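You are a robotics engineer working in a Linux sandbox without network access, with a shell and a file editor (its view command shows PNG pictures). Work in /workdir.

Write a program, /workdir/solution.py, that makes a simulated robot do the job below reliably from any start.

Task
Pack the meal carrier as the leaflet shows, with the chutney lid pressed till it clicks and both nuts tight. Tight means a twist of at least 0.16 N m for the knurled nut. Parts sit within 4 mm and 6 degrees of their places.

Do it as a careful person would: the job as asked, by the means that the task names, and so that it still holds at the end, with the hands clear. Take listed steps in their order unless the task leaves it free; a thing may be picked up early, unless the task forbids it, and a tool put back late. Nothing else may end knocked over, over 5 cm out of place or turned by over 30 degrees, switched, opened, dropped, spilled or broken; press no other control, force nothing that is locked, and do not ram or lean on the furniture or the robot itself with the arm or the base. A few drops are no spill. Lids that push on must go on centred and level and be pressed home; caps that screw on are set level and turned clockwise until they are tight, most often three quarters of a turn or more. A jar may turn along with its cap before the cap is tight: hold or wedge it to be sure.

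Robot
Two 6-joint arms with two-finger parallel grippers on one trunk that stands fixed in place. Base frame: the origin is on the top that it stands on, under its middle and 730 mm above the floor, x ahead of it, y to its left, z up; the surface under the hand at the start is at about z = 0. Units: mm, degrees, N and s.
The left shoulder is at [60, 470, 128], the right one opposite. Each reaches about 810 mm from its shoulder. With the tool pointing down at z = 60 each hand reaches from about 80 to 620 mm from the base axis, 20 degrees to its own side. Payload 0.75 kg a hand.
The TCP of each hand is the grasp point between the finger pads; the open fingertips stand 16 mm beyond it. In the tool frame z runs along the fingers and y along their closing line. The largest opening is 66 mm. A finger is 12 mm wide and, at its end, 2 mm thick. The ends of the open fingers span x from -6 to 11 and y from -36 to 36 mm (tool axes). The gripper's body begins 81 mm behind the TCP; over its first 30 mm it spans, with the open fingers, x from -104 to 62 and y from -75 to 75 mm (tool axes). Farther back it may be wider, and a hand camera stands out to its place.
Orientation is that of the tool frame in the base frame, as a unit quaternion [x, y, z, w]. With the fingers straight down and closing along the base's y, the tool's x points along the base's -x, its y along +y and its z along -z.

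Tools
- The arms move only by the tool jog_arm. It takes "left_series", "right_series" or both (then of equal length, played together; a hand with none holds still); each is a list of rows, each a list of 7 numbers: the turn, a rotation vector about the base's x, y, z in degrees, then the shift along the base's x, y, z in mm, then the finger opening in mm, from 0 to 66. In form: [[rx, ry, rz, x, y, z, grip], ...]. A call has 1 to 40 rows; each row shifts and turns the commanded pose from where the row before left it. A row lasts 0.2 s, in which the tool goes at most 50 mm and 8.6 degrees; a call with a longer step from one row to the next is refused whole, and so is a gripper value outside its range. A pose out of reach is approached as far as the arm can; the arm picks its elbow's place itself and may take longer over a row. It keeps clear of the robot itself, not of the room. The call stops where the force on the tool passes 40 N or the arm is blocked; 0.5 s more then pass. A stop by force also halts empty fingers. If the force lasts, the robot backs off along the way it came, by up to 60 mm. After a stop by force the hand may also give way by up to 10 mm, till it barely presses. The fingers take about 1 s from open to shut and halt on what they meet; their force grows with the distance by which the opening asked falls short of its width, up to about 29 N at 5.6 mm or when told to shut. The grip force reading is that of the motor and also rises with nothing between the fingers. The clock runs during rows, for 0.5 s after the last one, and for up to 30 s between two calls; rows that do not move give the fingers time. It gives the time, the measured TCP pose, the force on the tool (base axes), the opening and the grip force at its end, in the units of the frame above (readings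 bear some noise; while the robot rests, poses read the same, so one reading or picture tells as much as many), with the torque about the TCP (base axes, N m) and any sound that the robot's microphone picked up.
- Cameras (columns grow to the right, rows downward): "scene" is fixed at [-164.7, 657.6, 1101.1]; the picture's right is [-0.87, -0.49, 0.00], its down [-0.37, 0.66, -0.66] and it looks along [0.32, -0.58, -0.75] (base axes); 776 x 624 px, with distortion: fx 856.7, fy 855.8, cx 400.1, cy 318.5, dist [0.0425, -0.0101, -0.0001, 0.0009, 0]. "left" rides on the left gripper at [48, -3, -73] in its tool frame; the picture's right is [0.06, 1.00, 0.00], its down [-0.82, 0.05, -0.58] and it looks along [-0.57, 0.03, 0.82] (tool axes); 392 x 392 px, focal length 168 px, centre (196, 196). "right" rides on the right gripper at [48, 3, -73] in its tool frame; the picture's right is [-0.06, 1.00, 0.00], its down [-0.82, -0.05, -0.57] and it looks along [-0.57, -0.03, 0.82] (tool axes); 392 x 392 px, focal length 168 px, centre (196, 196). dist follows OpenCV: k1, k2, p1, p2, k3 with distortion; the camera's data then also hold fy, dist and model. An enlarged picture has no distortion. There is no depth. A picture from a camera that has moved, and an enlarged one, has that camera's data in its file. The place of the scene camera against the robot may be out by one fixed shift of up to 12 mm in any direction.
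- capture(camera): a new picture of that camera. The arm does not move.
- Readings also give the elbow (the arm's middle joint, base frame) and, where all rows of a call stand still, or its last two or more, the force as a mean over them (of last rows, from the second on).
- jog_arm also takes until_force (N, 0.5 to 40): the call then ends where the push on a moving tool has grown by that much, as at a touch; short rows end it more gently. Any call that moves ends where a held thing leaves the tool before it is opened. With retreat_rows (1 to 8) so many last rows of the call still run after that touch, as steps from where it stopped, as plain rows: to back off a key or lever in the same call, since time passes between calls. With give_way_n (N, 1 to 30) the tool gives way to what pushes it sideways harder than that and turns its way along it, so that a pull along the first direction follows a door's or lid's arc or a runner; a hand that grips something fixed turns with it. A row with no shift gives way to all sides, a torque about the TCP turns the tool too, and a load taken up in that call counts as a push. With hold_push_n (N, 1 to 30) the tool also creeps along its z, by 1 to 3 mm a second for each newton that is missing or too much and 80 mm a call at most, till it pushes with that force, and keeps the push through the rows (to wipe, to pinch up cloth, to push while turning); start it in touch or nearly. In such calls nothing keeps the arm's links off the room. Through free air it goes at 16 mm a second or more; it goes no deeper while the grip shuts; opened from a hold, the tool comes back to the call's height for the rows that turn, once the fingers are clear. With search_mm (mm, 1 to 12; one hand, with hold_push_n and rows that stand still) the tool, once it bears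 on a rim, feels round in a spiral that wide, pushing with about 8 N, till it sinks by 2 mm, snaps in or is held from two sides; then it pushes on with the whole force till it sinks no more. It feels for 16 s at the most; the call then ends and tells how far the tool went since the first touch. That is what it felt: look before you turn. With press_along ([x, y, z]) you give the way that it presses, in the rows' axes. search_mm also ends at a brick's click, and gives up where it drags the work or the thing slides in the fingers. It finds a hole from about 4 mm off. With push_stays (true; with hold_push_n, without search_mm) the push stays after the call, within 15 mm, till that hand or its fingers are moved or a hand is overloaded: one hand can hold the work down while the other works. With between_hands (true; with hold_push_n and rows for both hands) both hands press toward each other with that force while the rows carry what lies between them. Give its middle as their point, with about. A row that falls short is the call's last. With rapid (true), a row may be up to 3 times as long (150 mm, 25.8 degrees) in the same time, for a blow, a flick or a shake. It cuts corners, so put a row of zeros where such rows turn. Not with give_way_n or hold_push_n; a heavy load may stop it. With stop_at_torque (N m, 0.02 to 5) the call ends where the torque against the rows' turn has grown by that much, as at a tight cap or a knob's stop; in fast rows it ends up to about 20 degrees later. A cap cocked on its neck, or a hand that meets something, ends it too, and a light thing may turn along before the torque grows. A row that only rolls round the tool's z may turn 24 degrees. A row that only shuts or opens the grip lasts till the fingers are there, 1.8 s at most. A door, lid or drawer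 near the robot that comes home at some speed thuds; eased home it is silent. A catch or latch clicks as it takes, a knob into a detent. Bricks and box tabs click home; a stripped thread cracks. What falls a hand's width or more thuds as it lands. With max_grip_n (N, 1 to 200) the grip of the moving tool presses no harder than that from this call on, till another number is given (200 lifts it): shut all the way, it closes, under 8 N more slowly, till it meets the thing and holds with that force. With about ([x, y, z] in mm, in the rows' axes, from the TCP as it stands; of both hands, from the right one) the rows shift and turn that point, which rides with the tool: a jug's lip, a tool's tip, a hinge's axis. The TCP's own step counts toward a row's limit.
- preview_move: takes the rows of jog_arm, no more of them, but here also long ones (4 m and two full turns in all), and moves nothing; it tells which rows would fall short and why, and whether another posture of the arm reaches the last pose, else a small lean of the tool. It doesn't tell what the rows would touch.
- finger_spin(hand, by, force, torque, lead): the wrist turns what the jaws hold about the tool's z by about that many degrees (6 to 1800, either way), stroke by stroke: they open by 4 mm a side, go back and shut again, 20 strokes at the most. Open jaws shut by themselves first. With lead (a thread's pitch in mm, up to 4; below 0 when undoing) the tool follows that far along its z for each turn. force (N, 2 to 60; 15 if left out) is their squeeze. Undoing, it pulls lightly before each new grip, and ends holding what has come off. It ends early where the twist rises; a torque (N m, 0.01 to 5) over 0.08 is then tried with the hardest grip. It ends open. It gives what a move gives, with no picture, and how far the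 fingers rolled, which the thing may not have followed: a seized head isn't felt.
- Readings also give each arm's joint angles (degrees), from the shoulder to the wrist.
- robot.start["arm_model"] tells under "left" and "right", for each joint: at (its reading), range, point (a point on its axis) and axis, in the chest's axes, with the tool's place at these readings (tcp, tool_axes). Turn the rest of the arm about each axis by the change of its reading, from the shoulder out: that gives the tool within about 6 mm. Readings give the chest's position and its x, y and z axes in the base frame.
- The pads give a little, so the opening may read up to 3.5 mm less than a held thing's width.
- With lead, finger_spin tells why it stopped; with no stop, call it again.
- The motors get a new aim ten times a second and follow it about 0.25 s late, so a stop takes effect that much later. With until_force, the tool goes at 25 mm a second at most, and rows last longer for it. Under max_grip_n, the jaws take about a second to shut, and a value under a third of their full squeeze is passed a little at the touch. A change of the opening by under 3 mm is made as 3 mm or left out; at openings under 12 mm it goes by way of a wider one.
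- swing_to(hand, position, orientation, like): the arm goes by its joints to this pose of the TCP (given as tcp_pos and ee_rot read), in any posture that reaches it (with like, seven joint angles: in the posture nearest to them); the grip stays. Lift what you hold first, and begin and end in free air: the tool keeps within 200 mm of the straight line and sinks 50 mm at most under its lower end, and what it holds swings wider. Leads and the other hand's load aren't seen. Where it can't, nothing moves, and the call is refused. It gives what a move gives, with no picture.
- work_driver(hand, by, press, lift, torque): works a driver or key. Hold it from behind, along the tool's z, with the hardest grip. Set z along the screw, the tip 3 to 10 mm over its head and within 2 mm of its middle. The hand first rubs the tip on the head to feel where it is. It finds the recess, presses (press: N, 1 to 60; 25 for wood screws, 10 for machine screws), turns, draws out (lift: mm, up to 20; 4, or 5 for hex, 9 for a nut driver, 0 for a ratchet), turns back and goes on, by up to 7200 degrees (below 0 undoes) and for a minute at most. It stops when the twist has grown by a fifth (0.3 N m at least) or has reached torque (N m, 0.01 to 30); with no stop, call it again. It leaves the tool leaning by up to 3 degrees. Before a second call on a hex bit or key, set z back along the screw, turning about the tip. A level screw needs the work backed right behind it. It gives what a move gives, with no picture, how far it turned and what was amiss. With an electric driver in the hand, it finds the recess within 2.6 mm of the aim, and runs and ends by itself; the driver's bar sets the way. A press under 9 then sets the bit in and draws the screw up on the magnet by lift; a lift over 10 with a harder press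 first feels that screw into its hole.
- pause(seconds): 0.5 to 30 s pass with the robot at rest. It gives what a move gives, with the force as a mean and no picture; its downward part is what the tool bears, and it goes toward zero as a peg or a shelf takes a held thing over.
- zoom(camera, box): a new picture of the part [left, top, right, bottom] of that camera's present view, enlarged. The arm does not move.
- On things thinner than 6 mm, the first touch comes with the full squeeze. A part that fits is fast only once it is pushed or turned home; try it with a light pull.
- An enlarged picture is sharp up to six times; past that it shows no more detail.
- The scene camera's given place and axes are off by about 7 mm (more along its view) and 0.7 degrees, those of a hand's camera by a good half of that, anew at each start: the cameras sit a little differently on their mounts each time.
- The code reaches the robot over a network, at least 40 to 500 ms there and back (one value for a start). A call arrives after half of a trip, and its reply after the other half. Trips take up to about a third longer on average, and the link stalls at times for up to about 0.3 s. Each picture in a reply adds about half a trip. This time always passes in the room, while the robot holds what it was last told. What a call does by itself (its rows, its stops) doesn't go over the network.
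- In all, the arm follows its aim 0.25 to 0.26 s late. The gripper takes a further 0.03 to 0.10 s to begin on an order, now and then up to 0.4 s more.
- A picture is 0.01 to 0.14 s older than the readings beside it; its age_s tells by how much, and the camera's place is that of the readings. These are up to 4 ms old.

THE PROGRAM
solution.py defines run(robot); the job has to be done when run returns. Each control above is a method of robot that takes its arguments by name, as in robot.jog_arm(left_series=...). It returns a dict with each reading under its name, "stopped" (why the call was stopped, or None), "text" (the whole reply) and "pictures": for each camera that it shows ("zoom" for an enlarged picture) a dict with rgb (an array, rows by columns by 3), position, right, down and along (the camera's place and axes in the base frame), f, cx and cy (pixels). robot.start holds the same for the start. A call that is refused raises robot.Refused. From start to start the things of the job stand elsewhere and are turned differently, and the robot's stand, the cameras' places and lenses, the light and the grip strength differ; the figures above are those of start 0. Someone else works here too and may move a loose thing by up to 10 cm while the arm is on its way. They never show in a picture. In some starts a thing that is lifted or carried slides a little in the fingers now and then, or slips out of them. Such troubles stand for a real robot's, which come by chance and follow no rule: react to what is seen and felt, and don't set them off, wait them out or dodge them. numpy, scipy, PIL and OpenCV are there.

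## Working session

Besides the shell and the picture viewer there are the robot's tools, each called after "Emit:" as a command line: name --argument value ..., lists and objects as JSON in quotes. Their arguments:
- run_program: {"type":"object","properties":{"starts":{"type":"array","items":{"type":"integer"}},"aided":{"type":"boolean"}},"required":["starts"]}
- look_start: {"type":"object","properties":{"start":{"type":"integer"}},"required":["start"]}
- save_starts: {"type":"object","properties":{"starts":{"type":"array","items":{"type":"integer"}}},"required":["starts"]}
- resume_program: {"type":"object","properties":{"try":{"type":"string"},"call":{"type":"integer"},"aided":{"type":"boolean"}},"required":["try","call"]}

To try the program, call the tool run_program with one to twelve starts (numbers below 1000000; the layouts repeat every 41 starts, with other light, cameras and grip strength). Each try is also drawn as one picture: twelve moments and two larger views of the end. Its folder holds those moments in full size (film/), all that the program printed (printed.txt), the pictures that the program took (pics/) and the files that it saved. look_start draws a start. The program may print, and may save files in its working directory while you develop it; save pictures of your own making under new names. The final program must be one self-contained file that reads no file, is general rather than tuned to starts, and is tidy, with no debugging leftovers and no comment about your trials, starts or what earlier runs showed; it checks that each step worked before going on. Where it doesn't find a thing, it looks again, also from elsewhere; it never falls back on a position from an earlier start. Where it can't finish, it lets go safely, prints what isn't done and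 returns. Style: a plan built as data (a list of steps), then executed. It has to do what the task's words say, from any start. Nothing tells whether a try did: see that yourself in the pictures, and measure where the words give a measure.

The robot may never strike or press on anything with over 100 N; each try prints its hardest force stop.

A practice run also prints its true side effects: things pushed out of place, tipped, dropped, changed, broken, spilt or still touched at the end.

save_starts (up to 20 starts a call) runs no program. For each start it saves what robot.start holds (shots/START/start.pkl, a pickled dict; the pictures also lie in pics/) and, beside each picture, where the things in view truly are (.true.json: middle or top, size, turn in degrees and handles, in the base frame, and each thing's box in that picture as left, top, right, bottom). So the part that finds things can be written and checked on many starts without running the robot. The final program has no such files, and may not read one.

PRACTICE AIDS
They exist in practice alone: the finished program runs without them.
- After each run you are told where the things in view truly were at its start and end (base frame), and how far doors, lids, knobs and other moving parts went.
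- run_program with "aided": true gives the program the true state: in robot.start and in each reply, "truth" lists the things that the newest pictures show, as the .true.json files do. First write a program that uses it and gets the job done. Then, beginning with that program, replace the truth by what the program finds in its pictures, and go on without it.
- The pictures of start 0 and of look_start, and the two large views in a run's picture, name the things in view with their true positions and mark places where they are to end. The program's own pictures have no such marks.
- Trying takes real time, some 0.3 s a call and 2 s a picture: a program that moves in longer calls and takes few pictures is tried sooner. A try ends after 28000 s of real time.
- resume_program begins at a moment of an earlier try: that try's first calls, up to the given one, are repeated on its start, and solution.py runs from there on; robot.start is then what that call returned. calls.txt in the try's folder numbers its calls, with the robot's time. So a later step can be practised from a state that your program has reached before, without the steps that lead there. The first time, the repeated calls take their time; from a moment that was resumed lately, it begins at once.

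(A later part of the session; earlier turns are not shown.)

```bash
cd /workdir && cat src/30_vision.py src/35_detect.py
```

```text
# ---------------------------------------------------------------- fitting the parts' edges to pictures

SHADE = 0.227  # the power of the light in which edges in the shade count about as much as bright ones


class View:
    """A picture and the place of its camera (x right, y down, z along its view)."""

    def __init__(self, picture, place, angles=None):
        self.rgb, self.pose, self.angles = picture["rgb"], place, angles
        self.focal, self.centre = picture["f"], np.array([picture["cx"], picture["cy"]])
        self.size = np.array(self.rgb.shape[1::-1])
        self.light = (self.rgb.astype(np.float32) + 4) ** 2.2  # in this scale, blur leaves an edge in its place
        self.image = 16 * self.light ** SHADE
        self.clear = np.ones(self.rgb.shape[:2], np.uint8)
        self.maps = {}
        self.gx, self.gy = self.slopes(0.8)
        self.grain = max(1.0, float(np.percentile(np.sqrt((self.gx ** 2 + self.gy ** 2).sum(2)), 30)))

    def slopes(self, blur):
        smooth = cv2.GaussianBlur(self.image, (0, 0), blur)
        return [cv2.Sobel(smooth, -1, *order, ksize=1) / 2 for order in ((1, 0), (0, 1))]

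    @property
    def eye(self):
        return self.pose[:3, 3]

    def project(self, points):
        local = apply(inv(self.pose), points)
        return local[..., :2] / np.maximum(local[..., 2:], 1.0) * self.focal + self.centre, local[..., 2]

    def shows(self, pixels, border=3):
        inside = ((pixels > border) & (pixels < self.size - border)).all(-1)
        at = np.clip(pixels, 0, self.size - 1).astype(int)
        return inside & (self.clear[at[..., 1], at[..., 0]] > 0)

    def edge_map(self, blur):
        """Sharp edges (not soft shadows), thinned, as (cos, sin) of twice their direction, spread by blur pixels."""
        if 0 not in self.maps:
            xx, yy, xy = (self.gx ** 2).sum(2), (self.gy ** 2).sum(2), (self.gx * self.gy).sum(2)
            slope, double = np.hypot(xx - yy, 2 * xy) ** 0.5, np.arctan2(2 * xy, xx - yy)
            v, u = np.indices(slope.shape, np.float32)
            du, dv = np.cos(double / 2), np.sin(double / 2)
            crest = np.all([slope >= cv2.remap(slope, u + s * du, v + s * dv, cv2.INTER_LINEAR) for s in (1, -1)], 0)
            power = np.maximum(slope - norm(np.dstack(self.slopes(3.5)), axis=2), 0) ** 2
            weight = crest * self.clear * power / (power + (2.5 * self.grain) ** 2)
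            self.maps[0] = np.dstack([weight * np.cos(double), weight * np.sin(double)]).astype(np.float32)
        if blur not in self.maps:
            spread = cv2.GaussianBlur(self.maps[0], (0, 0), blur) * np.float32(2.5 * blur)
            self.maps[blur] = spread / np.maximum(1, norm(spread, axis=2, keepdims=True))
        return self.maps[blur]

    def edge_score(self, pixels, normals, blur):
        """How well each row of pixels lies on edges that have these normals, summed over the row."""
        double = np.c_[normals[:, 0] ** 2 - normals[:, 1] ** 2, 2 * normals[:, 0] * normals[:, 1]]
        found = cv2.remap(self.edge_map(blur), np.float32(pixels - 0.5), None, cv2.INTER_LINEAR)
        return found.reshape(len(pixels), -1) @ double.astype(np.float32).ravel()

    def nearest_edges(self, pixels, normals, reach):
        """For each pixel, the offset along its normal to the likeliest edge, and that edge's weight."""
        steps = np.arange(-2 * reach - 2.5, 2 * reach + 2.6, 0.5)
        line = pixels[:, None] + steps[None, :, None] * normals[:, None] - 0.5
        tangents = normals[:, None, ::-1] * [-1, 1]
        profile = np.mean([cv2.remap(self.light, (line + k * tangents).astype(np.float32), None, cv2.INTER_LINEAR,
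                                     borderMode=cv2.BORDER_REPLICATE) for k in (-1.2, 0, 1.2)], axis=0)
        scale = 32 * SHADE * profile.mean(1, keepdims=True) ** (SHADE - 1)
        slope = norm(scale * gaussian_filter1d(profile, 1.1, axis=1, order=1), axis=2)
        before, here, after = slope[:, 2:-4], slope[:, 3:-3], slope[:, 4:-2]
        strength = here ** 2 / (here ** 2 + (3 * self.grain) ** 2) * ((here >= before) & (here > after))
        best = (strength * np.sqrt(here) * np.exp(-0.5 * (steps[3:-3] / reach) ** 2)).argmax(1)
        pick = np.arange(len(best)), best
        bend = np.minimum(before[pick] - 2 * here[pick] + after[pick], -1e-6)
        return steps[3:-3][best] + np.clip(0.25 * (before[pick] - after[pick]) / bend, -0.3, 0.3), strength[pick]


class Freedom:
    """A way in which some parts or views may be off together: turns about origin and shifts, with their spread."""

    def __init__(self, bodies, origin, degrees=0.0, mm=0.0):
        spread = np.r_[np.radians(np.broadcast_to(degrees, 3)), np.broadcast_to(mm, 3)]
        self.bodies, self.origin = list(bodies), np.array(origin, float)
        self.basis = np.diag(spread)[:, spread > 0]

    def times(self, factor):
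        wider = copy.copy(self)
        wider.basis = factor * self.basis
        return wider


def sliding(bodies, degrees, mm):
    """The freedom of things that stand on the table."""
    return Freedom(bodies, bodies[0].pose[:3, 3], (0, 0, degrees), (mm, mm, 0))


class Fit:
    """Moves parts and views within their freedoms until the parts' edges lie on those in the pictures."""

    def __init__(self, views, parts, freedoms, screens=()):
        self.views, self.parts, self.freedoms, self.screens = views, parts, freedoms, [*parts, *screens]
        ends = np.cumsum([f.basis.shape[1] for f in freedoms])
        self.slices = [slice(end - f.basis.shape[1], end) for f, end in zip(freedoms, ends)]
        self.first = {body: body.pose for f in freedoms for body in f.bodies}
        self.sighted, self.sights = dict(self.first), {}
        self.state = np.zeros(ends[-1])
        self.information = np.eye(ends[-1])
        self.support, self.count = {}, {}

    def place(self, state):
        self.state = state
        for body, first in self.first.items():
            body.pose = first
        for freedom, part in zip(self.freedoms, self.slices):
            motion = twist(freedom.basis @ state[part], freedom.origin)
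            for body in freedom.bodies:
                body.pose = motion @ body.pose

    def visible(self, spacing):
        """Per view and part: the edge points and tangents that it shows, in the part's frame."""
        if any(norm(difference(body.pose, old) * [100, 100, 100, 1, 1, 1]) > 3 for body, old in self.sighted.items()):
            self.sighted, self.sights = {body: body.pose for body in self.first}, {}
        if spacing not in self.sights:
            self.sights[spacing] = []
            for view in self.views:
                found = [part.edges(view.eye, spacing * norm(part.pose[:3, 3] + 15 * Z - view.eye) / view.focal)
                         for part in self.parts]
                points, tangents = (np.vstack(each) for each in zip(*found))
                owner = np.repeat(np.arange(len(found)), [len(each[0]) for each in found])
                pixels, depth = view.project(points)
                length = norm(view.project(points + 0.01 * tangents)[0] - pixels, axis=1) * depth / (0.01 * view.focal)
                thinned = np.diff(np.cumsum(np.clip(1.6 * length, 0, 1)) // 1, prepend=0) > 0
                keep = view.shows(pixels) & (depth > 15) & (length > 0.2) & thinned
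                for screen in self.screens:
                    keep[keep] = ~screen.hides(points[keep], view.eye)
                for index, part in enumerate(self.parts):
                    own = keep & (owner == index)
                    if own.sum() >= 4:
                        local = apply(inv(part.pose), points[own]), tangents[own] @ part.pose[:3, :3]
                        self.sights[spacing].append((view, part, *local))
        return self.sights[spacing]

    def samples(self, spacing=3.0):
        """Per view and part: its visible edge pixels, their normals, and how the state moves them."""
        for view, part, points, tangents in self.visible(spacing):
            points = apply(part.pose, points)
            pixels, depth = view.project(points)
            rays = (pixels - view.centre) / view.focal
            by_point = (view.pose[:3, :2].T - rays[:, :, None] * view.pose[:3, 2]) * (view.focal / depth)[:, None, None]
            ahead = np.einsum("nij,nj->ni", by_point, tangents @ part.pose[:3, :3].T)
            by_state = np.zeros((len(points), 2, len(self.state)))
            for freedom, columns in zip(self.freedoms, self.slices):
                sign = (part in freedom.bodies) - (view in freedom.bodies)
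                if sign:
                    by_twist = np.concatenate([np.cross((points - freedom.origin)[:, None], by_point), by_point], 2)
                    by_state[:, :, columns] = sign * by_twist @ freedom.basis
            yield view, part, pixels, ahead[:, ::-1] * [-1, 1] / norm(ahead, axis=1)[:, None], by_state

    def solve(self, rounds=3):
        """The best of several searches, and of the first guess, each one refined."""
        def merit():
            return self.quality() - 0.003 * self.state @ self.state, self.state

        found = [self.refine() and merit()]
        for seed in range(rounds):
            self.place(max(found, key=lambda entry: entry[0])[1] if seed % 2 else 0 * self.state)
            found.append(self.search(seed).refine() and merit())
        self.place(max(found, key=lambda entry: entry[0])[1])
        return self.refine((1.0, 0.8))

    def search(self, seed=0, tries=2500):
        """Tries many states, narrowing in on the best; for errors beyond the reach of refine."""
        rng = np.random.default_rng(seed)
        samples = [sample for sample in self.samples(5.0) if sample[4].any()]
        if not samples:
            return self
        moves = np.vstack([s[4].reshape(-1, len(self.state)) for s in samples])
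        gains, axes = np.linalg.eigh(moves.T @ moves / len(moves) * 2)
        gains = np.sqrt(np.maximum(gains, 1e-9))
        blurs = [b for b in (12, 8, 5, 3, 2, 1.3, 1) if b < max(gains.max() / 3, 2.1)]
        states = rng.normal(size=(tries, len(gains))) * 1.2 * np.minimum(1, gains / blurs[0]) @ axes.T
        states[0] = 0
        for blur in blurs:
            score = -1.0 * ((states + self.state) ** 2).sum(1)
            for view, _, pixels, normals, by_state in samples:
                moved = np.float32(states) @ np.float32(by_state).reshape(-1, len(gains)).T
                score += view.edge_score(np.float32(pixels) + moved.reshape(tries, -1, 2), normals, blur)
            ranked = states[np.argsort(-score)[:tries // 3]]
            spots, free, best = ranked @ axes * gains, np.ones(len(ranked), bool), []
            while len(best) < 40 and free.any():
                best.append(ranked[free.argmax()])
                free &= norm(spots - spots[free.argmax()], axis=1) > 1.2 * blur
            parents = np.r_[np.arange(len(best)), (len(best) * rng.random(tries - len(best)) ** 2).astype(int)]
            jitter = rng.normal(size=states.shape) * np.minimum(0.5, 0.7 * blur / gains) @ axes.T
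            jitter[:len(best)] = 0
            states = np.array(best)[parents] + jitter
        self.place(self.state + best[0])
        return self

    def refine(self, reaches=(2.0, 1.5, 1.0, 1.0, 0.8)):
        for reach in reaches:
            self.information, pull = np.eye(len(self.state)), -self.state
            self.support, self.count = {}, {}
            for view, part, pixels, normals, by_state in self.samples():
                offset, weight = view.nearest_edges(pixels, normals, reach)
                self.support[view, part] = float(np.mean((abs(offset) < 1) * weight))
                self.count[view, part] = len(offset)
                weight = weight / (1 + (offset / (0.7 * reach)) ** 2) ** 2 / reach ** 2
                slope = np.einsum("ni,nik->nk", normals, by_state)
                self.information = self.information + slope.T @ (weight[:, None] * slope)
                pull = pull + slope.T @ (weight * offset)
            self.place(self.state + np.linalg.solve(self.information, pull))
        return self

    def quality(self, part=None, view=None):
        """The share of the visible edges that were found in the pictures."""
        keys = [key for key in self.count if view in (None, key[0]) and part in (None, key[1])]
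        return sum(self.support[key] * self.count[key] for key in keys) / (sum(self.count[key] for key in keys) + 3)


def fitted(views, parts, freedoms, screens=()):
    """A solved fit; where it is poor, one with three times the freedom if that is clearly better."""
    fit = Fit(views, parts, freedoms, screens).solve()
    if fit.quality() < 0.65:
        wide = Fit(views, parts, [freedom.times(3) for freedom in freedoms], screens).solve()
        if wide.quality() > fit.quality() + 0.08:
            return wide
        fit.place(fit.state)
    return fit


def measure(across, own, stack, part, pads, leeway):
    """Fits two hands' views to the carrier's stack, and the part to both; pads is where the own hand holds it."""
    held = pads is not None
    watcher = Freedom([across], 100 * Z, (0.3, 0.3, 1), (3, 3, 2))
    worker = Freedom([own, part] if held else [own], 100 * Z, (0.3, 0.3, 1), (3, 3, 2))
    loose = Freedom([part], pads if held else part.pose[:3, 3], leeway, leeway)
    views, parts = [across, own], [*stack, part]
    fitted([across], stack, [watcher], [part])
    if held:
        Fit([own], [part], [loose.times(0.6)], stack).solve()
    for _ in range(2):
        fitted(views if held else [own], parts if held else stack, [worker], [] if held else [part])
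        fitted(views, [part], [loose], stack)
        play = [sliding([each], 0.3, 0.4) for each in stack[1:]]
        fit = Fit(views, parts, [watcher, worker, loose, *play]).refine()
        if fit.quality(part, across) > 0.6:
            break
    for each in stack[1:]:
        if 0.15 < fit.quality(each) < 0.5:
            Fit(views, [each], [sliding([each], 0.7, 1.2)], [other for other in parts if other is not each]).solve(1)
    return fit


def camera_pose(picture):
    axes = np.c_[picture["right"], picture["down"], picture["along"]]
    return pose(Rotation.from_matrix(axes).as_matrix(), picture["position"])


class Fingers:
    """The straight outlines of a hand's two fingers, as its own camera sees them (tool frame)."""

    TIP = ((8.4, -0.35, 16), (-1.2, -0.35, 16))
    INNER = ((-1.2, -0.35, 16), (-17.8, 4.2, -30))
    OUTER = ((8.4, 1.2, 16), (18.1, 20.0, -30))

    def __init__(self, opening, place=np.eye(4)):
        self.opening, self.pose = opening, place

    def spread(self, points, side):
        return (np.array(points, float) + [0, self.opening / 2, 0]) * [1, side, 1]

    def edges(self, eye=None, step=None):
        lines = [(self.spread(line, side), count) for side in (1, -1)
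                 for line, count in ((self.TIP, 8), (self.INNER, 25), (self.OUTER, 25))]
        points = np.vstack([a + np.linspace(0.1, 0.9, n)[:, None] * (b - a) for (a, b), n in lines])
        tangents = np.vstack([np.tile((b - a) / norm(b - a), (n, 1)) for (a, b), n in lines])
        return apply(self.pose, points), tangents @ self.pose[:3, :3].T

    def hides(self, points, eye):
        return np.zeros(len(points), bool)

    def mask(self, view):
        """Marks the pixels that the fingers cover in the hand's own picture."""
        blade = [*self.TIP, (8.4, 1.2, 16), (-27, 6, -75), (-27, 28, -75), (18.1, 20, -30), (22, 28, -48)]
        knuckle = [(15, 2, -25), (18, 20, -30), (29, 3, -44), (29, 27, -44), (25, 3, -60), (25, 27, -60), (-25, 6, -75)]
        for side in (1, -1):
            for corners in (blade, knuckle):
                pixels = view.project(apply(self.pose, self.spread(corners, side)))[0]
                hull = cv2.convexHull(np.clip(pixels, -20000, 20000).astype(np.int32))
                cv2.fillConvexPoly(view.clear, hull, 0)
        view.clear = cv2.erode(view.clear, np.ones((7, 7), np.uint8))


def find_mount(picture, nominal, opening):
    """Where a hand's camera truly sits on the tool, from its dark fingers against the lighter room."""
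    view, fingers = View(picture, nominal), Fingers(opening)
    points, tangents = fingers.edges()
    pixels = view.project(points)[0]
    normals = (view.project(points + 0.01 * tangents)[0] - pixels)[:, ::-1] * [-1, 1]
    normals /= norm(normals, axis=1)[:, None]
    for side, rows in zip((1, -1), np.split(np.arange(len(points)), 2)):
        inside = view.project(fingers.spread([(2, 6, -5)], side))[0]
        normals[rows] *= np.sign(((pixels[rows] - inside) * normals[rows]).sum(1))[:, None]
    light = np.log(cv2.GaussianBlur(picture["rgb"].max(2).astype(np.float32), (0, 0), 1) + 8)
    best = np.zeros(3)
    for step, reach in ((1.5, 12), (0.4, 5)):
        offsets = best + step * (np.indices([2 * reach + 1] * 3).reshape(3, -1).T - reach)
        moved = view.project(points - offsets[:, None])[0]
        outer, inner = (cv2.remap(light, (moved + k * normals).astype(np.float32), None, cv2.INTER_LINEAR,
                                  borderMode=cv2.BORDER_REPLICATE) for k in (2 + step, -2 - step))
        best = offsets[np.clip(outer - inner, -1, 1).sum(1).argmax()]
    view.pose = shift(*best) @ nominal
    fit = Fit([view], [fingers], [Freedom([view], view.eye, 0.25, 5)]).refine()
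    return view.pose, fit.quality()


# ---------------------------------------------------------------- finding a part anywhere on the table

COLOURS = {  # the lowest and the highest hue, saturation and value
    "blue": ((195, 0.15, 0.2), (260, 1, 1)),
    "yellow": ((37, 0.5, 0.5), (65, 1, 1)),
    "red": ((-20, 0.3, 0.3), (17, 1, 1)),
    "green": ((55, 0.3, 0.1), (130, 1, 0.7)),
    "orange": ((14, 0.62, 0.5), (36, 1, 1)),
    "white": ((-60, 0, 0.55), (300, 0.32, 1)),
    "grey": ((-60, 0, 0.15), (300, 0.38, 1)),
    "black": ((-60, 0, 0), (300, 0.6, 0.35)),
    "light": ((-60, 0, 0.27), (300, 1, 1)),
    "wood": ((15, 0.28, 0.3), (55, 0.8, 1)),
}
MARKS = {  # circles on and round each part, as radius, height and colour
    "frame": [(35, PLATE, "grey"), (70, 0, "wood")],
    "rice tin": [(50.7, TIN_HEIGHT, "blue")],
    "lentil tin": [(50.7, TIN_HEIGHT, "yellow")],
    "date tin": [(50.7, TIN_HEIGHT, "red")],
    "chutney pot": [(6, 19, "green")],
    "chutney lid": [(10, CAP_TOP, "orange")],
    "carrier lid": [(40, 3, "white")],
    "handle": [(3, 44, "black"), (35, 0, "light")],
    "nut": [(9, 15, "black"), (25, 0, "light")],
    "spoon": [(14, 0, "grey")],
    "lying handle": [(3, 11, "black"), (22, 0, "light")],
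    "lying spoon": [(25, 0, "light")],
    "nut on edge": [(3, 22, "black"), (28, 0, "light")],
    "upturned nut": [(9, 11, "black"), (25, 0, "light")],
    "chutney lid on edge": [(3, 30, "orange")],
    "upturned chutney lid": [(16, 9, "orange")],
}
FIRST_TURNS = {"frame": range(0, 360, 12), "handle": range(0, 180, 8), "spoon": range(-180, 0, 45),
               "lying handle": range(0, 360, 8), "lying spoon": range(0, 360, 8),
               "nut on edge": range(0, 360, 20), "chutney lid on edge": range(0, 360, 20)}
DISCS = ("chutney pot", "chutney lid", "nut", "upturned nut", "upturned chutney lid")


def with_stand(part):
    return [part, Part("spoon stand", part.pose)] if part.kind == "spoon" else [part]


def colour_share(views, spots, radius, height, colour):
    """For each spot, how much of a circle round it has this colour."""
    t = np.radians(np.arange(0, 360, 30))
    points = spots[:, None] + np.c_[radius * np.cos(t), radius * np.sin(t), height + 0 * t]
    hits, count = 0, 3
    for view in views:
        hsv = cv2.cvtColor(np.float32(view.rgb) / 255, cv2.COLOR_RGB2HSV)
        hsv[..., 0] = (hsv[..., 0] + 60) % 360 - 60
        matches = cv2.dilate(cv2.inRange(hsv, *COLOURS[colour]), np.ones((3, 3), np.uint8))
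        pixels, depth = view.project(points)
        shown = view.shows(pixels) & (depth > 15)
        found = cv2.remap(matches, np.float32(pixels - 0.5), None, cv2.INTER_NEAREST)
        hits, count = hits + (shown & (found > 0)).sum(1), count + shown.sum(1)
    return hits / count


def scan(views, part, shifts, mm):
    """How well the part's edges lie on those in the views, to within mm, at each of these shifts."""
    score, group = np.zeros(len(shifts)), with_stand(part)
    for view in views:
        points, tangents = (np.vstack(each) for each in zip(*[each.edges(view.eye, 1.5 * mm) for each in group]))
        shown = ~np.any([each.hides(points, view.eye) for each in group], axis=0)
        pixels, depth = view.project(points[shown])
        ahead = view.project(points[shown] + 0.01 * tangents[shown])[0] - pixels
        if depth.min() > 15:
            normals = ahead[:, ::-1] * [-1, 1] / np.maximum(norm(ahead, axis=1), 1e-9)[:, None]
            blur = int(np.clip(0.7 * mm * view.focal / np.median(depth) + 0.5, 1, 8))
            score += view.edge_score(view.project(points[shown] + shifts[:, None])[0], normals, blur)
    return score


def best_place(views, part, spots, yaws, mm):
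    """The best score among these spots and turns, and the pose that has it."""
    found, middle = [], spots.mean(0)
    for yaw in yaws:
        score = scan(views, part.at(upright(middle, yaw)), spots - middle, mm)
        found.append((score.max(), upright(spots[score.argmax()], yaw)))
    return max(found, key=lambda entry: entry[0])


def around(place, mm, step=4):
    return place[:3, 3] + np.mgrid[-mm:mm + 1:step, -mm:mm + 1:step, 0:1].reshape(3, -1).T


def search(views, part, spots, others, yaws=None):
    """Looks for a part at these spots and turns; where it finds it, sets its pose."""
    yaws = FIRST_TURNS.get(part.kind, [0]) if yaws is None else yaws
    cells = np.unique(spots // 70, axis=0, return_inverse=True)[1].ravel()
    found = sorted((best_place(views, part, spots[cells == cell], yaws, 3) for cell in set(cells)), key=lambda f: -f[0])
    best = 0.0
    for score, place in [entry for entry in found[:3] if entry[0] > 0.6 * found[0][0]]:
        if part.kind not in DISCS:
            one_sided = part.kind == "frame" or part.kind in FALLS
            turns = yaw_of(place) + np.arange(-12, 13, 3) if one_sided else range(-180, 0, 3)
            place = best_place(views, part, around(place, 4, 2), turns, 2)[1]
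        group = with_stand(part.at(place))
        quality = Fit(views, group, [sliding(group, 2, 2)], others).solve(1).quality()
        if quality > max(best + 0.05, 0.45):
            best, part.pose = quality, group[0].pose
    return best > 0


def detect(views, part, others, sign):
    """Searches the free room on one side of the table for a part, where the colours allow it."""
    x, y = np.mgrid[90:530:4, -130:500:4].reshape(2, -1)
    spots = np.c_[x, sign * y, np.full(len(x), 0 if part.kind == "frame" else TRAY_FLOOR)]
    for other in others:
        spots = spots[~other.covers(spots, 8)]
    for mark in MARKS[part.kind]:
        spots = spots[colour_share(views, spots, *mark) > 0.4]
        if not len(spots):
            return False
    return search(views, part, spots, others)
```

```bash
cd /workdir && cat src/40_arm.py src/50_plan.py
```

```text
# ---------------------------------------------------------------- the arms

DOWN = pose(np.diag([-1.0, 1.0, -1.0]))
OPEN = 66.0
WRIST = [3, 4, 5]


def hand(place, yaw=0.0, lean=0.0):
    """A tool pose: the camera looks toward yaw, and the fingers point that way by lean from straight down."""
    return upright(place, yaw) @ turn(Y, -lean) @ DOWN


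def backed(tool, mm):
    """The tool pose moved straight up or, where it leans far over, back along its fingers."""
    return tool @ shift(z=-mm) if tilt_of(tool) < 153 else shift(z=mm) @ tool


class Trouble(Exception):
    """A step did not work out."""


class Lost(Trouble):
    """A part is not where it was expected."""


class Arm:
    """One arm, moved in true poses: its joints' reading errors are calibrated and their friction is made up for."""

    JOINTS = [0, 1, 3, 4, 5, 6]
    FRICTION = np.radians([0.2, 0.95, 0.45, 0.13, 0.2, 0.2])

    def __init__(self, robot, side):
        self.robot, self.side, self.sign = robot, side, 1 if side == "left" else -1
        model, chest = robot.start["arm_model"][side], np.array(robot.start["chest position"])
        self.zero = np.radians(model["at"])[self.JOINTS]
        self.pivots, self.axes = np.array(model["point"])[self.JOINTS] + chest, np.array(model["axis"])[self.JOINTS]
        self.axes /= norm(self.axes, axis=1)[:, None]
        self.tool = pose(Rotation.from_matrix(np.transpose(model["tool_axes"])).as_matrix(), model["tcp"] + chest)
        self.offsets, self.slack = np.zeros(6), np.zeros(6)
        self.opening, self.heard, self.command = OPEN, "", Rotation.from_matrix(DOWN[:3, :3])
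        self.carrier = None  # where the carrier stands, as this arm last saw it
        self.held = self.hold = self.source = None  # the held part, its pose in the tool's frame, where it was taken
        self.take(robot.start)
        picture = robot.start["pictures"][side]
        self.focal, self.pixels = picture["f"], len(picture["rgb"])
        self.mount = self.seen_mount = find_mount(picture, inv(self.pose) @ camera_pose(picture), self.width)[0]

    def forward(self, angles):
        """The tool's pose at these joint angles, and how each joint turns and shifts it."""
        T, axes, pivots = np.eye(4), [], []
        for axis, pivot, angle in zip(self.axes, self.pivots, angles - self.zero):
            axes.append(T[:3, :3] @ axis)
            pivots.append(apply(T, pivot))
            T = T @ twist(np.r_[axis * angle, 0, 0, 0], pivot)
        T = T @ self.tool
        return T, np.r_[np.transpose(axes), np.cross(axes, T[:3, 3] - pivots).T]

    def solve(self, goal, angles):
        """The joint angles near the given ones that bring the tool to goal, or as near as they can."""
        scale = np.r_[300, 300, 300, 1, 1, 1]
        for _ in range(60):
            now, rates = self.forward(angles)
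            rates = rates * scale[:, None]
            step = np.linalg.solve(rates.T @ rates + 25 * np.eye(6), rates.T @ (scale * difference(goal, now)))
            angles = angles + step * min(1, 0.3 / max(abs(step).max(), 1e-9))
            if abs(step).max() < 1e-5:
                break
        return angles

    def bearings(self, goal):
        """The direction from the shoulder to goal, and how far the hand is turned from it (degrees)."""
        arm = goal[:2, 3] - self.pivots[0, :2]
        heading = np.degrees(np.arctan2(arm[1], arm[0]))
        return heading, wrap(yaw_of(goal) + 180 - heading)

    def strain(self, goal):
        """Below 1 where the arm reaches goal, elbow up, with room to spare in every joint."""
        heading, roll = self.bearings(goal)
        angles = self.solve(goal, np.radians([-self.sign * heading, 10, 70, 0, 90, self.sign * roll]))
        miss = norm(difference(goal, self.forward(angles)[0])[3:])
        shoulder, elbow, _, pitch, roll = np.degrees(angles[1:])
        return max(miss, 28 / max(elbow, 1), elbow / 168, shoulder / 64, -shoulder / 95, pitch / 118, abs(roll) / 160)

    def effort(self, goal):
        """A cost by which to choose among goals."""
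        strain = self.strain(goal)
        return strain + 10 * max(0, strain - 1) + abs(self.bearings(goal)[1]) / 1000

    def eased(self, goal):
        """The goal, with the tool leaning away from the shoulder as far as it takes to reach it."""
        axis = turn(Z, self.bearings(goal)[0])[:3, 1]
        options = [twist(np.r_[-np.radians(lean) * axis, 0, 0, 0], goal[:3, 3]) @ goal for lean in range(0, 61, 10)]
        return min(options, key=lambda option: max(self.strain(option), 0.95))

    def take(self, reply):
        self.reply, self.width = reply, reply[self.side + "_gripper_width"]
        self.heard += "".join(line for line in reply["text"].splitlines() if line.startswith("heard"))
        read = pose(Rotation.from_quat(reply[self.side + "_ee_rot"]).as_matrix(), reply[self.side + "_tcp_pos"])
        self.angles = self.solve(read, np.radians(reply[self.side + "_joint angles"])[self.JOINTS])
        return reply

    @property
    def pose(self):
        return self.forward(self.angles + self.offsets)[0]

    def jog(self, rows, **options):
        """Plays the rows and keeps track of the commanded orientation; tells why it stopped early, if it did."""
        series = [[*map(float, row), float(self.opening)] for row in rows]
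        self.take(self.robot.jog_arm(**{self.side + "_series": series}, **options))
        for row in series:
            self.command = Rotation.from_rotvec(row[:3], degrees=True) * self.command
        if self.reply["stopped"]:
            self.command = Rotation.from_quat(self.reply[self.side + "_ee_rot"])
        if self.reply["stopped"] or "hold_push_n" in options:
            self.slack = np.zeros(6)
        return self.reply["stopped"]

    def renew_command(self):
        """Commands the present pose afresh, so that the commanded orientation is known exactly."""
        place, turned, angles = (self.reply[f"{self.side}_{key}"] for key in ("tcp_pos", "ee_rot", "joint angles"))
        with suppress(self.robot.Refused):
            self.take(self.robot.swing_to(hand=self.side, position=place, orientation=turned, like=angles))
            self.command, self.slack = Rotation.from_quat(turned), np.zeros(6)

    def roll(self, degrees, pace=23.0, **options):
        """Lets the fingers reach their opening, then turns the wrist alone, clockwise as seen from behind."""
        count = int(abs(degrees) / pace) + 1
        row = np.r_[self.command.apply(Z) * degrees / count, 0, 0, 0]
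        return self.jog([np.zeros(6)] + [row] * count, **options)

    def roll_to(self, yaw, pace=23.0, **options):
        return self.roll(wrap(yaw_of(self.pose) + 180 - yaw), pace, **options)

    def path(self, goals, pace):
        """Poses along straight lines through the goals, gently started and stopped, the wrist within its range."""
        now = self.pose
        for goal in goals:
            swing = sum(self.bearings(goal)) - sum(self.bearings(now))
            unswung = goal @ turn(goal[2, :3], -swing)
            step = difference(unswung, now)
            degrees = np.degrees(norm(step[:3])) + abs(swing)
            count = int(1.5 * max(norm(step[3:]) / pace, degrees / min(7.0, pace / 3))) + 1
            for time in np.arange(1, count + 1) / count:
                share = time * time * (3 - 2 * time)
                point = blend(now, unswung, share)
                yield point @ turn(point[2, :3], share * swing)
            now = goal

    def follow(self, waypoints, friction=FRICTION):
        """Plays a path of joint angles. Each joint's command leads by its friction while it moves, then lets up."""
        start, angles, lead, commands = self.angles, self.angles, self.slack, [self.angles + self.slack]
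        for ahead in waypoints:
            angles, lead = ahead, np.clip(lead + 3.5 * (ahead - angles), -friction, friction)
            commands.append(angles + lead)
        rows, poses = [], [self.forward(command)[0] for command in [*commands, commands[-1], angles]]
        for before, after in zip(poses, poses[1:]):
            step = difference(after, before) * np.r_[[180 / np.pi] * 3, 1, 1, 1]
            pieces = int(max(norm(step[:3]) / 8.5, norm(step[3:]) / 49)) + 1
            rows += [step / pieces] * pieces
        for first in range(0, len(rows), 40):
            if self.jog(rows[first:first + 40]):
                raise Trouble(f"the {self.side} arm was stopped ({self.reply['stopped']})")
        slid = abs(self.angles - start) > 0.3 * self.FRICTION
        self.slack = np.clip(np.where(slid, 0.5, 1) * (angles - self.angles), -self.FRICTION, self.FRICTION)

    def go(self, *goals, pace=35.0):
        """Takes the tool through the goals, at this many mm a row at the most."""
        waypoints = [self.angles]
        for point in self.path(goals, pace):
            waypoints.append(self.solve(point, waypoints[-1] + self.offsets) - self.offsets)
        self.follow(waypoints[1:])

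    def miss(self, goal, spot):
        """How far the tool is turned from goal about the vertical (as mm at the rods), and a spot of it shifted."""
        return np.r_[SPAN * difference(goal, self.pose)[2], apply(goal, spot) - apply(self.pose, spot)]

    def trim(self, goal, spot, joints, friction):
        """A fine move of a few joints alone, which takes away as many terms of the miss; the tool may lean for it."""
        now, rates = self.forward(self.angles + self.offsets)
        rates = np.r_[SPAN * rates[2:3], rates[3:] + np.cross(rates[:3].T, now[:3, :3] @ spot).T][:len(joints), joints]
        miss, step = self.miss(goal, spot)[:len(joints)], np.zeros(6)
        step[joints] = np.linalg.solve(rates.T @ rates + 50 * np.eye(len(joints)), rates.T @ miss)
        self.follow(np.linspace(self.angles, self.angles + step, int(norm(miss) / 2) + 2)[1:], friction)

    def reach(self, goal, pace, within, spot=(0, 0, 0)):
        """Goes to goal, then trims till a spot of the tool rests that near (mm) to its place."""
        for _ in range(3):
            miss = difference(goal, self.pose)
            if norm(miss[3:]) > 5 or norm(miss[:2]) > np.radians(1.5) or abs(miss[2]) > np.radians(8):
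                self.go(goal, pace=pace)
        friction = 0.8 * self.FRICTION
        for attempt in range(7):
            miss = self.miss(goal, spot)
            level = abs(miss[3]) < 2 or attempt > 2
            if level and norm(miss[:3]) < within:
                break
            self.trim(goal, spot, WRIST if level else [1, *WRIST], friction)
            if norm(self.miss(goal, spot) - miss) < 0.3 * norm(miss[:3] if level else miss):
                friction = np.minimum(1.4 * friction, 2.5 * self.FRICTION)

    def sink(self, goal, pace):
        """Goes straight down to the height of goal, keeping what was trimmed."""
        self.go(shift(z=goal[2, 3] - self.pose[2, 3]) @ self.pose, pace=pace)

    def back_off(self, mm):
        self.go(backed(self.pose, mm), pace=10)

    def placing(self, seat, height):
        """The tool pose that has the held part at this height over a seat of the carrier."""
        return self.carrier @ shift(z=height - seat[2, 3]) @ seat @ inv(self.hold)

    def torque(self):
        """The torque on the resting tool about the vertical, as a mean of several readings."""
        readings = [self.reply[self.side + "_ft_torque"][2]]
        for _ in range(2):
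            self.jog([np.zeros(6)] * 2)
            readings.append(self.reply[self.side + "_ft_torque"][2])
        return np.mean(readings)

    def grip(self, opening, force=200):
        self.opening = opening
        self.jog([np.zeros(6)] * 2, max_grip_n=force)

    def look(self, points=None, margin=20):
        """A view from the hand's camera; with points, enlarged to the part of the picture that holds them."""
        box = None
        if points is not None:
            local, size = apply(inv(self.pose @ self.mount), points), self.pixels
            pixels = np.clip(local[:, :2] / np.maximum(local[:, 2:], 1) * self.focal + size / 2, 0, size)
            margins = 2 * margin * self.focal / np.median(norm(local, axis=1))
            side = int(np.clip(np.ptp(pixels, axis=0).max() + margins, size / 4, size))
            corner = np.clip((pixels.min(0) + pixels.max(0) - side) / 2, 0, size - side).astype(int).tolist()
            box = [*corner, corner[0] + side, corner[1] + side] if side < 0.85 * size else None
        reply = self.robot.zoom(camera=self.side, box=box) if box else self.robot.capture(camera=self.side)
        view = View(reply["pictures"]["zoom" if box else self.side], self.pose @ self.mount, self.angles)
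        Fingers(self.width, self.pose).mask(view)
        return view

    def calibrate(self, views, parts):
        """Finds the joints' offsets and the camera's mount from views that were fitted to the parts."""
        spread = np.r_[np.radians([0.5, 0.6, 0.6, 1.5, 1.5, 4, 0.2, 0.2, 0.2]), 0.7, 0.5, 0.7, np.radians(10), 40, 40]
        noise = np.r_[np.radians([0.2] * 3), 1, 1, 1]
        middle = np.mean([part.pose[:3, 3] for part in parts], axis=0)

        def unpack(state):
            x = state * spread
            mount = twist(x[6:12], self.seen_mount[:3, 3]) @ self.seen_mount
            return x[:6], mount, twist(np.r_[0, 0, x[12:], 0], middle)

        def misses(state):
            offsets, mount, motion = unpack(state)
            each = np.ravel([difference(motion @ view.pose, self.forward(view.angles + offsets)[0] @ mount) / noise
                             for view in views])
            return np.r_[2 * np.arcsinh(each / 2), state]

        self.offsets, self.mount, motion = unpack(least_squares(misses, np.zeros(len(spread)), x_scale=1.0).x)
        for body in [*views, *parts]:
            body.pose = motion @ body.pose


# ---------------------------------------------------------------- the plan

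class Handling(NamedTuple):
    """How a kind of part is held."""
    grips: list  # tool poses in the part's frame
    turns: tuple  # turns about its z that leave it looking the same
    gap: float  # the opening on the way in
    width: float  # the opening that holds it
    force: float


class Step(NamedTuple):
    action: str
    side: str
    part: str = ""
    seat: tuple = (0, 0, 0)  # the part's place in the carrier's frame
    turns: tuple = (0, 180)  # the ways round it may go in
    entry: float = 0.0  # its height when it meets the rods, ring, pot or tube
    play: float = 1.0  # how well it has to be lined up by then
    aim: float = -3.0  # how far over its seat the hand aims when it sets the part down
    carry: float = ROD_TOP + 14  # its height on the way


def pinch(point, yaw=0.0, lean=0.0):
    """The tool pose that has the ends of the finger pads at point."""
    return hand(point, yaw, lean) @ shift(x=-3, z=-12)


HALF, ROUND = (0, 180), tuple(range(0, 360, 30))
BY_THE_WALL = Handling([pinch((0, 50.7, 34), yaw) for yaw in HALF], HALF, 22, 3, 200)
HANDLING = {
    "frame": Handling([pinch((*TUBE, 26), yaw) for yaw in HALF], (0,), 45, 18, 200),
    "rice tin": BY_THE_WALL,
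    "lentil tin": BY_THE_WALL,
    "date tin": BY_THE_WALL,
    "chutney pot": Handling([pinch((0, 0, 19.5), 0, 20)], ROUND, 56, 35.8, 15),
    "chutney lid": Handling([pinch((0, 0, 11.5), 0, 20)], ROUND, 56, 35, 15),
    "carrier lid": Handling([pinch((0, 0, 9.5), 90)], HALF, 64, 42.5, 200),
    "handle": Handling([pinch((0, 0, 35))], HALF, 40, 12, 200),
    "nut": Handling([hand((0, 0, 20))], ROUND, 50, 27.2, 20),
    "spoon": Handling([pinch((0, 0, 113), yaw) for yaw in HALF], (0,), 30, 5.3, 200),
    "lying handle": Handling([shift(z=7) @ turn(X, 12) @ pinch((0, 0, -1), yaw) for yaw in HALF], (0,), 26, 12.5, 200),
    "lying spoon": Handling([pinch((0, 0, 4), -90)], (0,), 26, 6.5, 200),
    "nut on edge": Handling([pinch((0, 0, 12), 90, 30)], (0,), 46, 27.2, 20),
    "upturned nut": Handling([pinch((0, 0, 8), 90, 44)], ROUND, 46, 27.2, 20),
    "chutney lid on edge": Handling([pinch((0, 0, 16), 90, 30)], (0,), 54, 35, 15),
    "upturned chutney lid": Handling([pinch((0, 0, 7.5), 90, 44)], ROUND, 54, 35, 15),
}
SLANTED = [pinch((0, 0, 6), -90, -38)]  # the grip that lets the hand stand a lying spoon up

PLAN = [
    Step("survey", "left"),
    Step("survey", "right"),
    Step("set out", "right", "frame", carry=25),
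    Step("put on", "left", "rice tin", (0, 0, PLATE), entry=ROD_TOP - EAR),
    Step("put on", "right", "lentil tin", (0, 0, PLATE + TIN_HEIGHT), entry=ROD_TOP - EAR),
    Step("put on", "left", "date tin", (0, 0, PLATE + 2 * TIN_HEIGHT), entry=ROD_TOP - EAR),
    Step("put on", "left", "chutney pot", (0, 0, 93), (90,), entry=103.5),
    Step("put on", "left", "chutney lid", (0, 0, 115), (90,), entry=119, aim=-5),
    Step("press", "right", "chutney lid", (0, 0, 115)),
    Step("put on", "right", "carrier lid", (0, 0, 131), entry=ROD_TOP),
    Step("put on", "right", "handle", (0, 0, 147), entry=ROD_TOP),
    Step("put on", "right", "first nut", (*RODS[0], 159), entry=ROD_TOP, play=0.7),
    Step("screw down", "right", "first nut", (*RODS[0], 152)),
    Step("put on", "right", "second nut", (*RODS[1], 159), entry=ROD_TOP, play=0.7),
    Step("screw down", "right", "second nut", (*RODS[1], 152)),
    Step("put on", "left", "spoon", (*TUBE, PLATE), (0,), entry=TUBE_TOP, play=1.8, aim=6, carry=60),
]

ON_TRAYS = {
    "left": ["rice tin", "date tin", "chutney pot", "chutney lid", "spoon"],
    "right": ["lentil tin", "carrier lid", "handle", "first nut", "second nut", "frame"],
}
SURVEY = {
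    "left": [hand((300, 235, 270)), hand((210, 265, 200), -20, 25), hand((330, 175, 220), 80),
             hand((340, 275, 220), -95, 15)],
    "right": [hand((300, -305, 270)), hand((210, -335, 200), 20, 25), hand((330, -245, 220), -80),
              hand((340, -345, 220), 95, 15)],
}
THREADED = ("rice tin", "lentil tin", "date tin", "carrier lid", "handle")
LANDMARKS = ("rice tin", "lentil tin", "date tin", "carrier lid", *DISCS)  # kinds that one picture shows surely
ATTEMPTS = 6
SEEN = 0.5  # the share of a part's edges that a picture has to show
IN_SIGHT = 115.0  # from this height on, the stack does not hide a part from the other hand's camera
TIGHT = 0.25  # N m as read: the 0.16 that are asked for, the wrist's friction and a margin
CLEAR = 230.0  # from this height on, the fingers clear everything on the table
```

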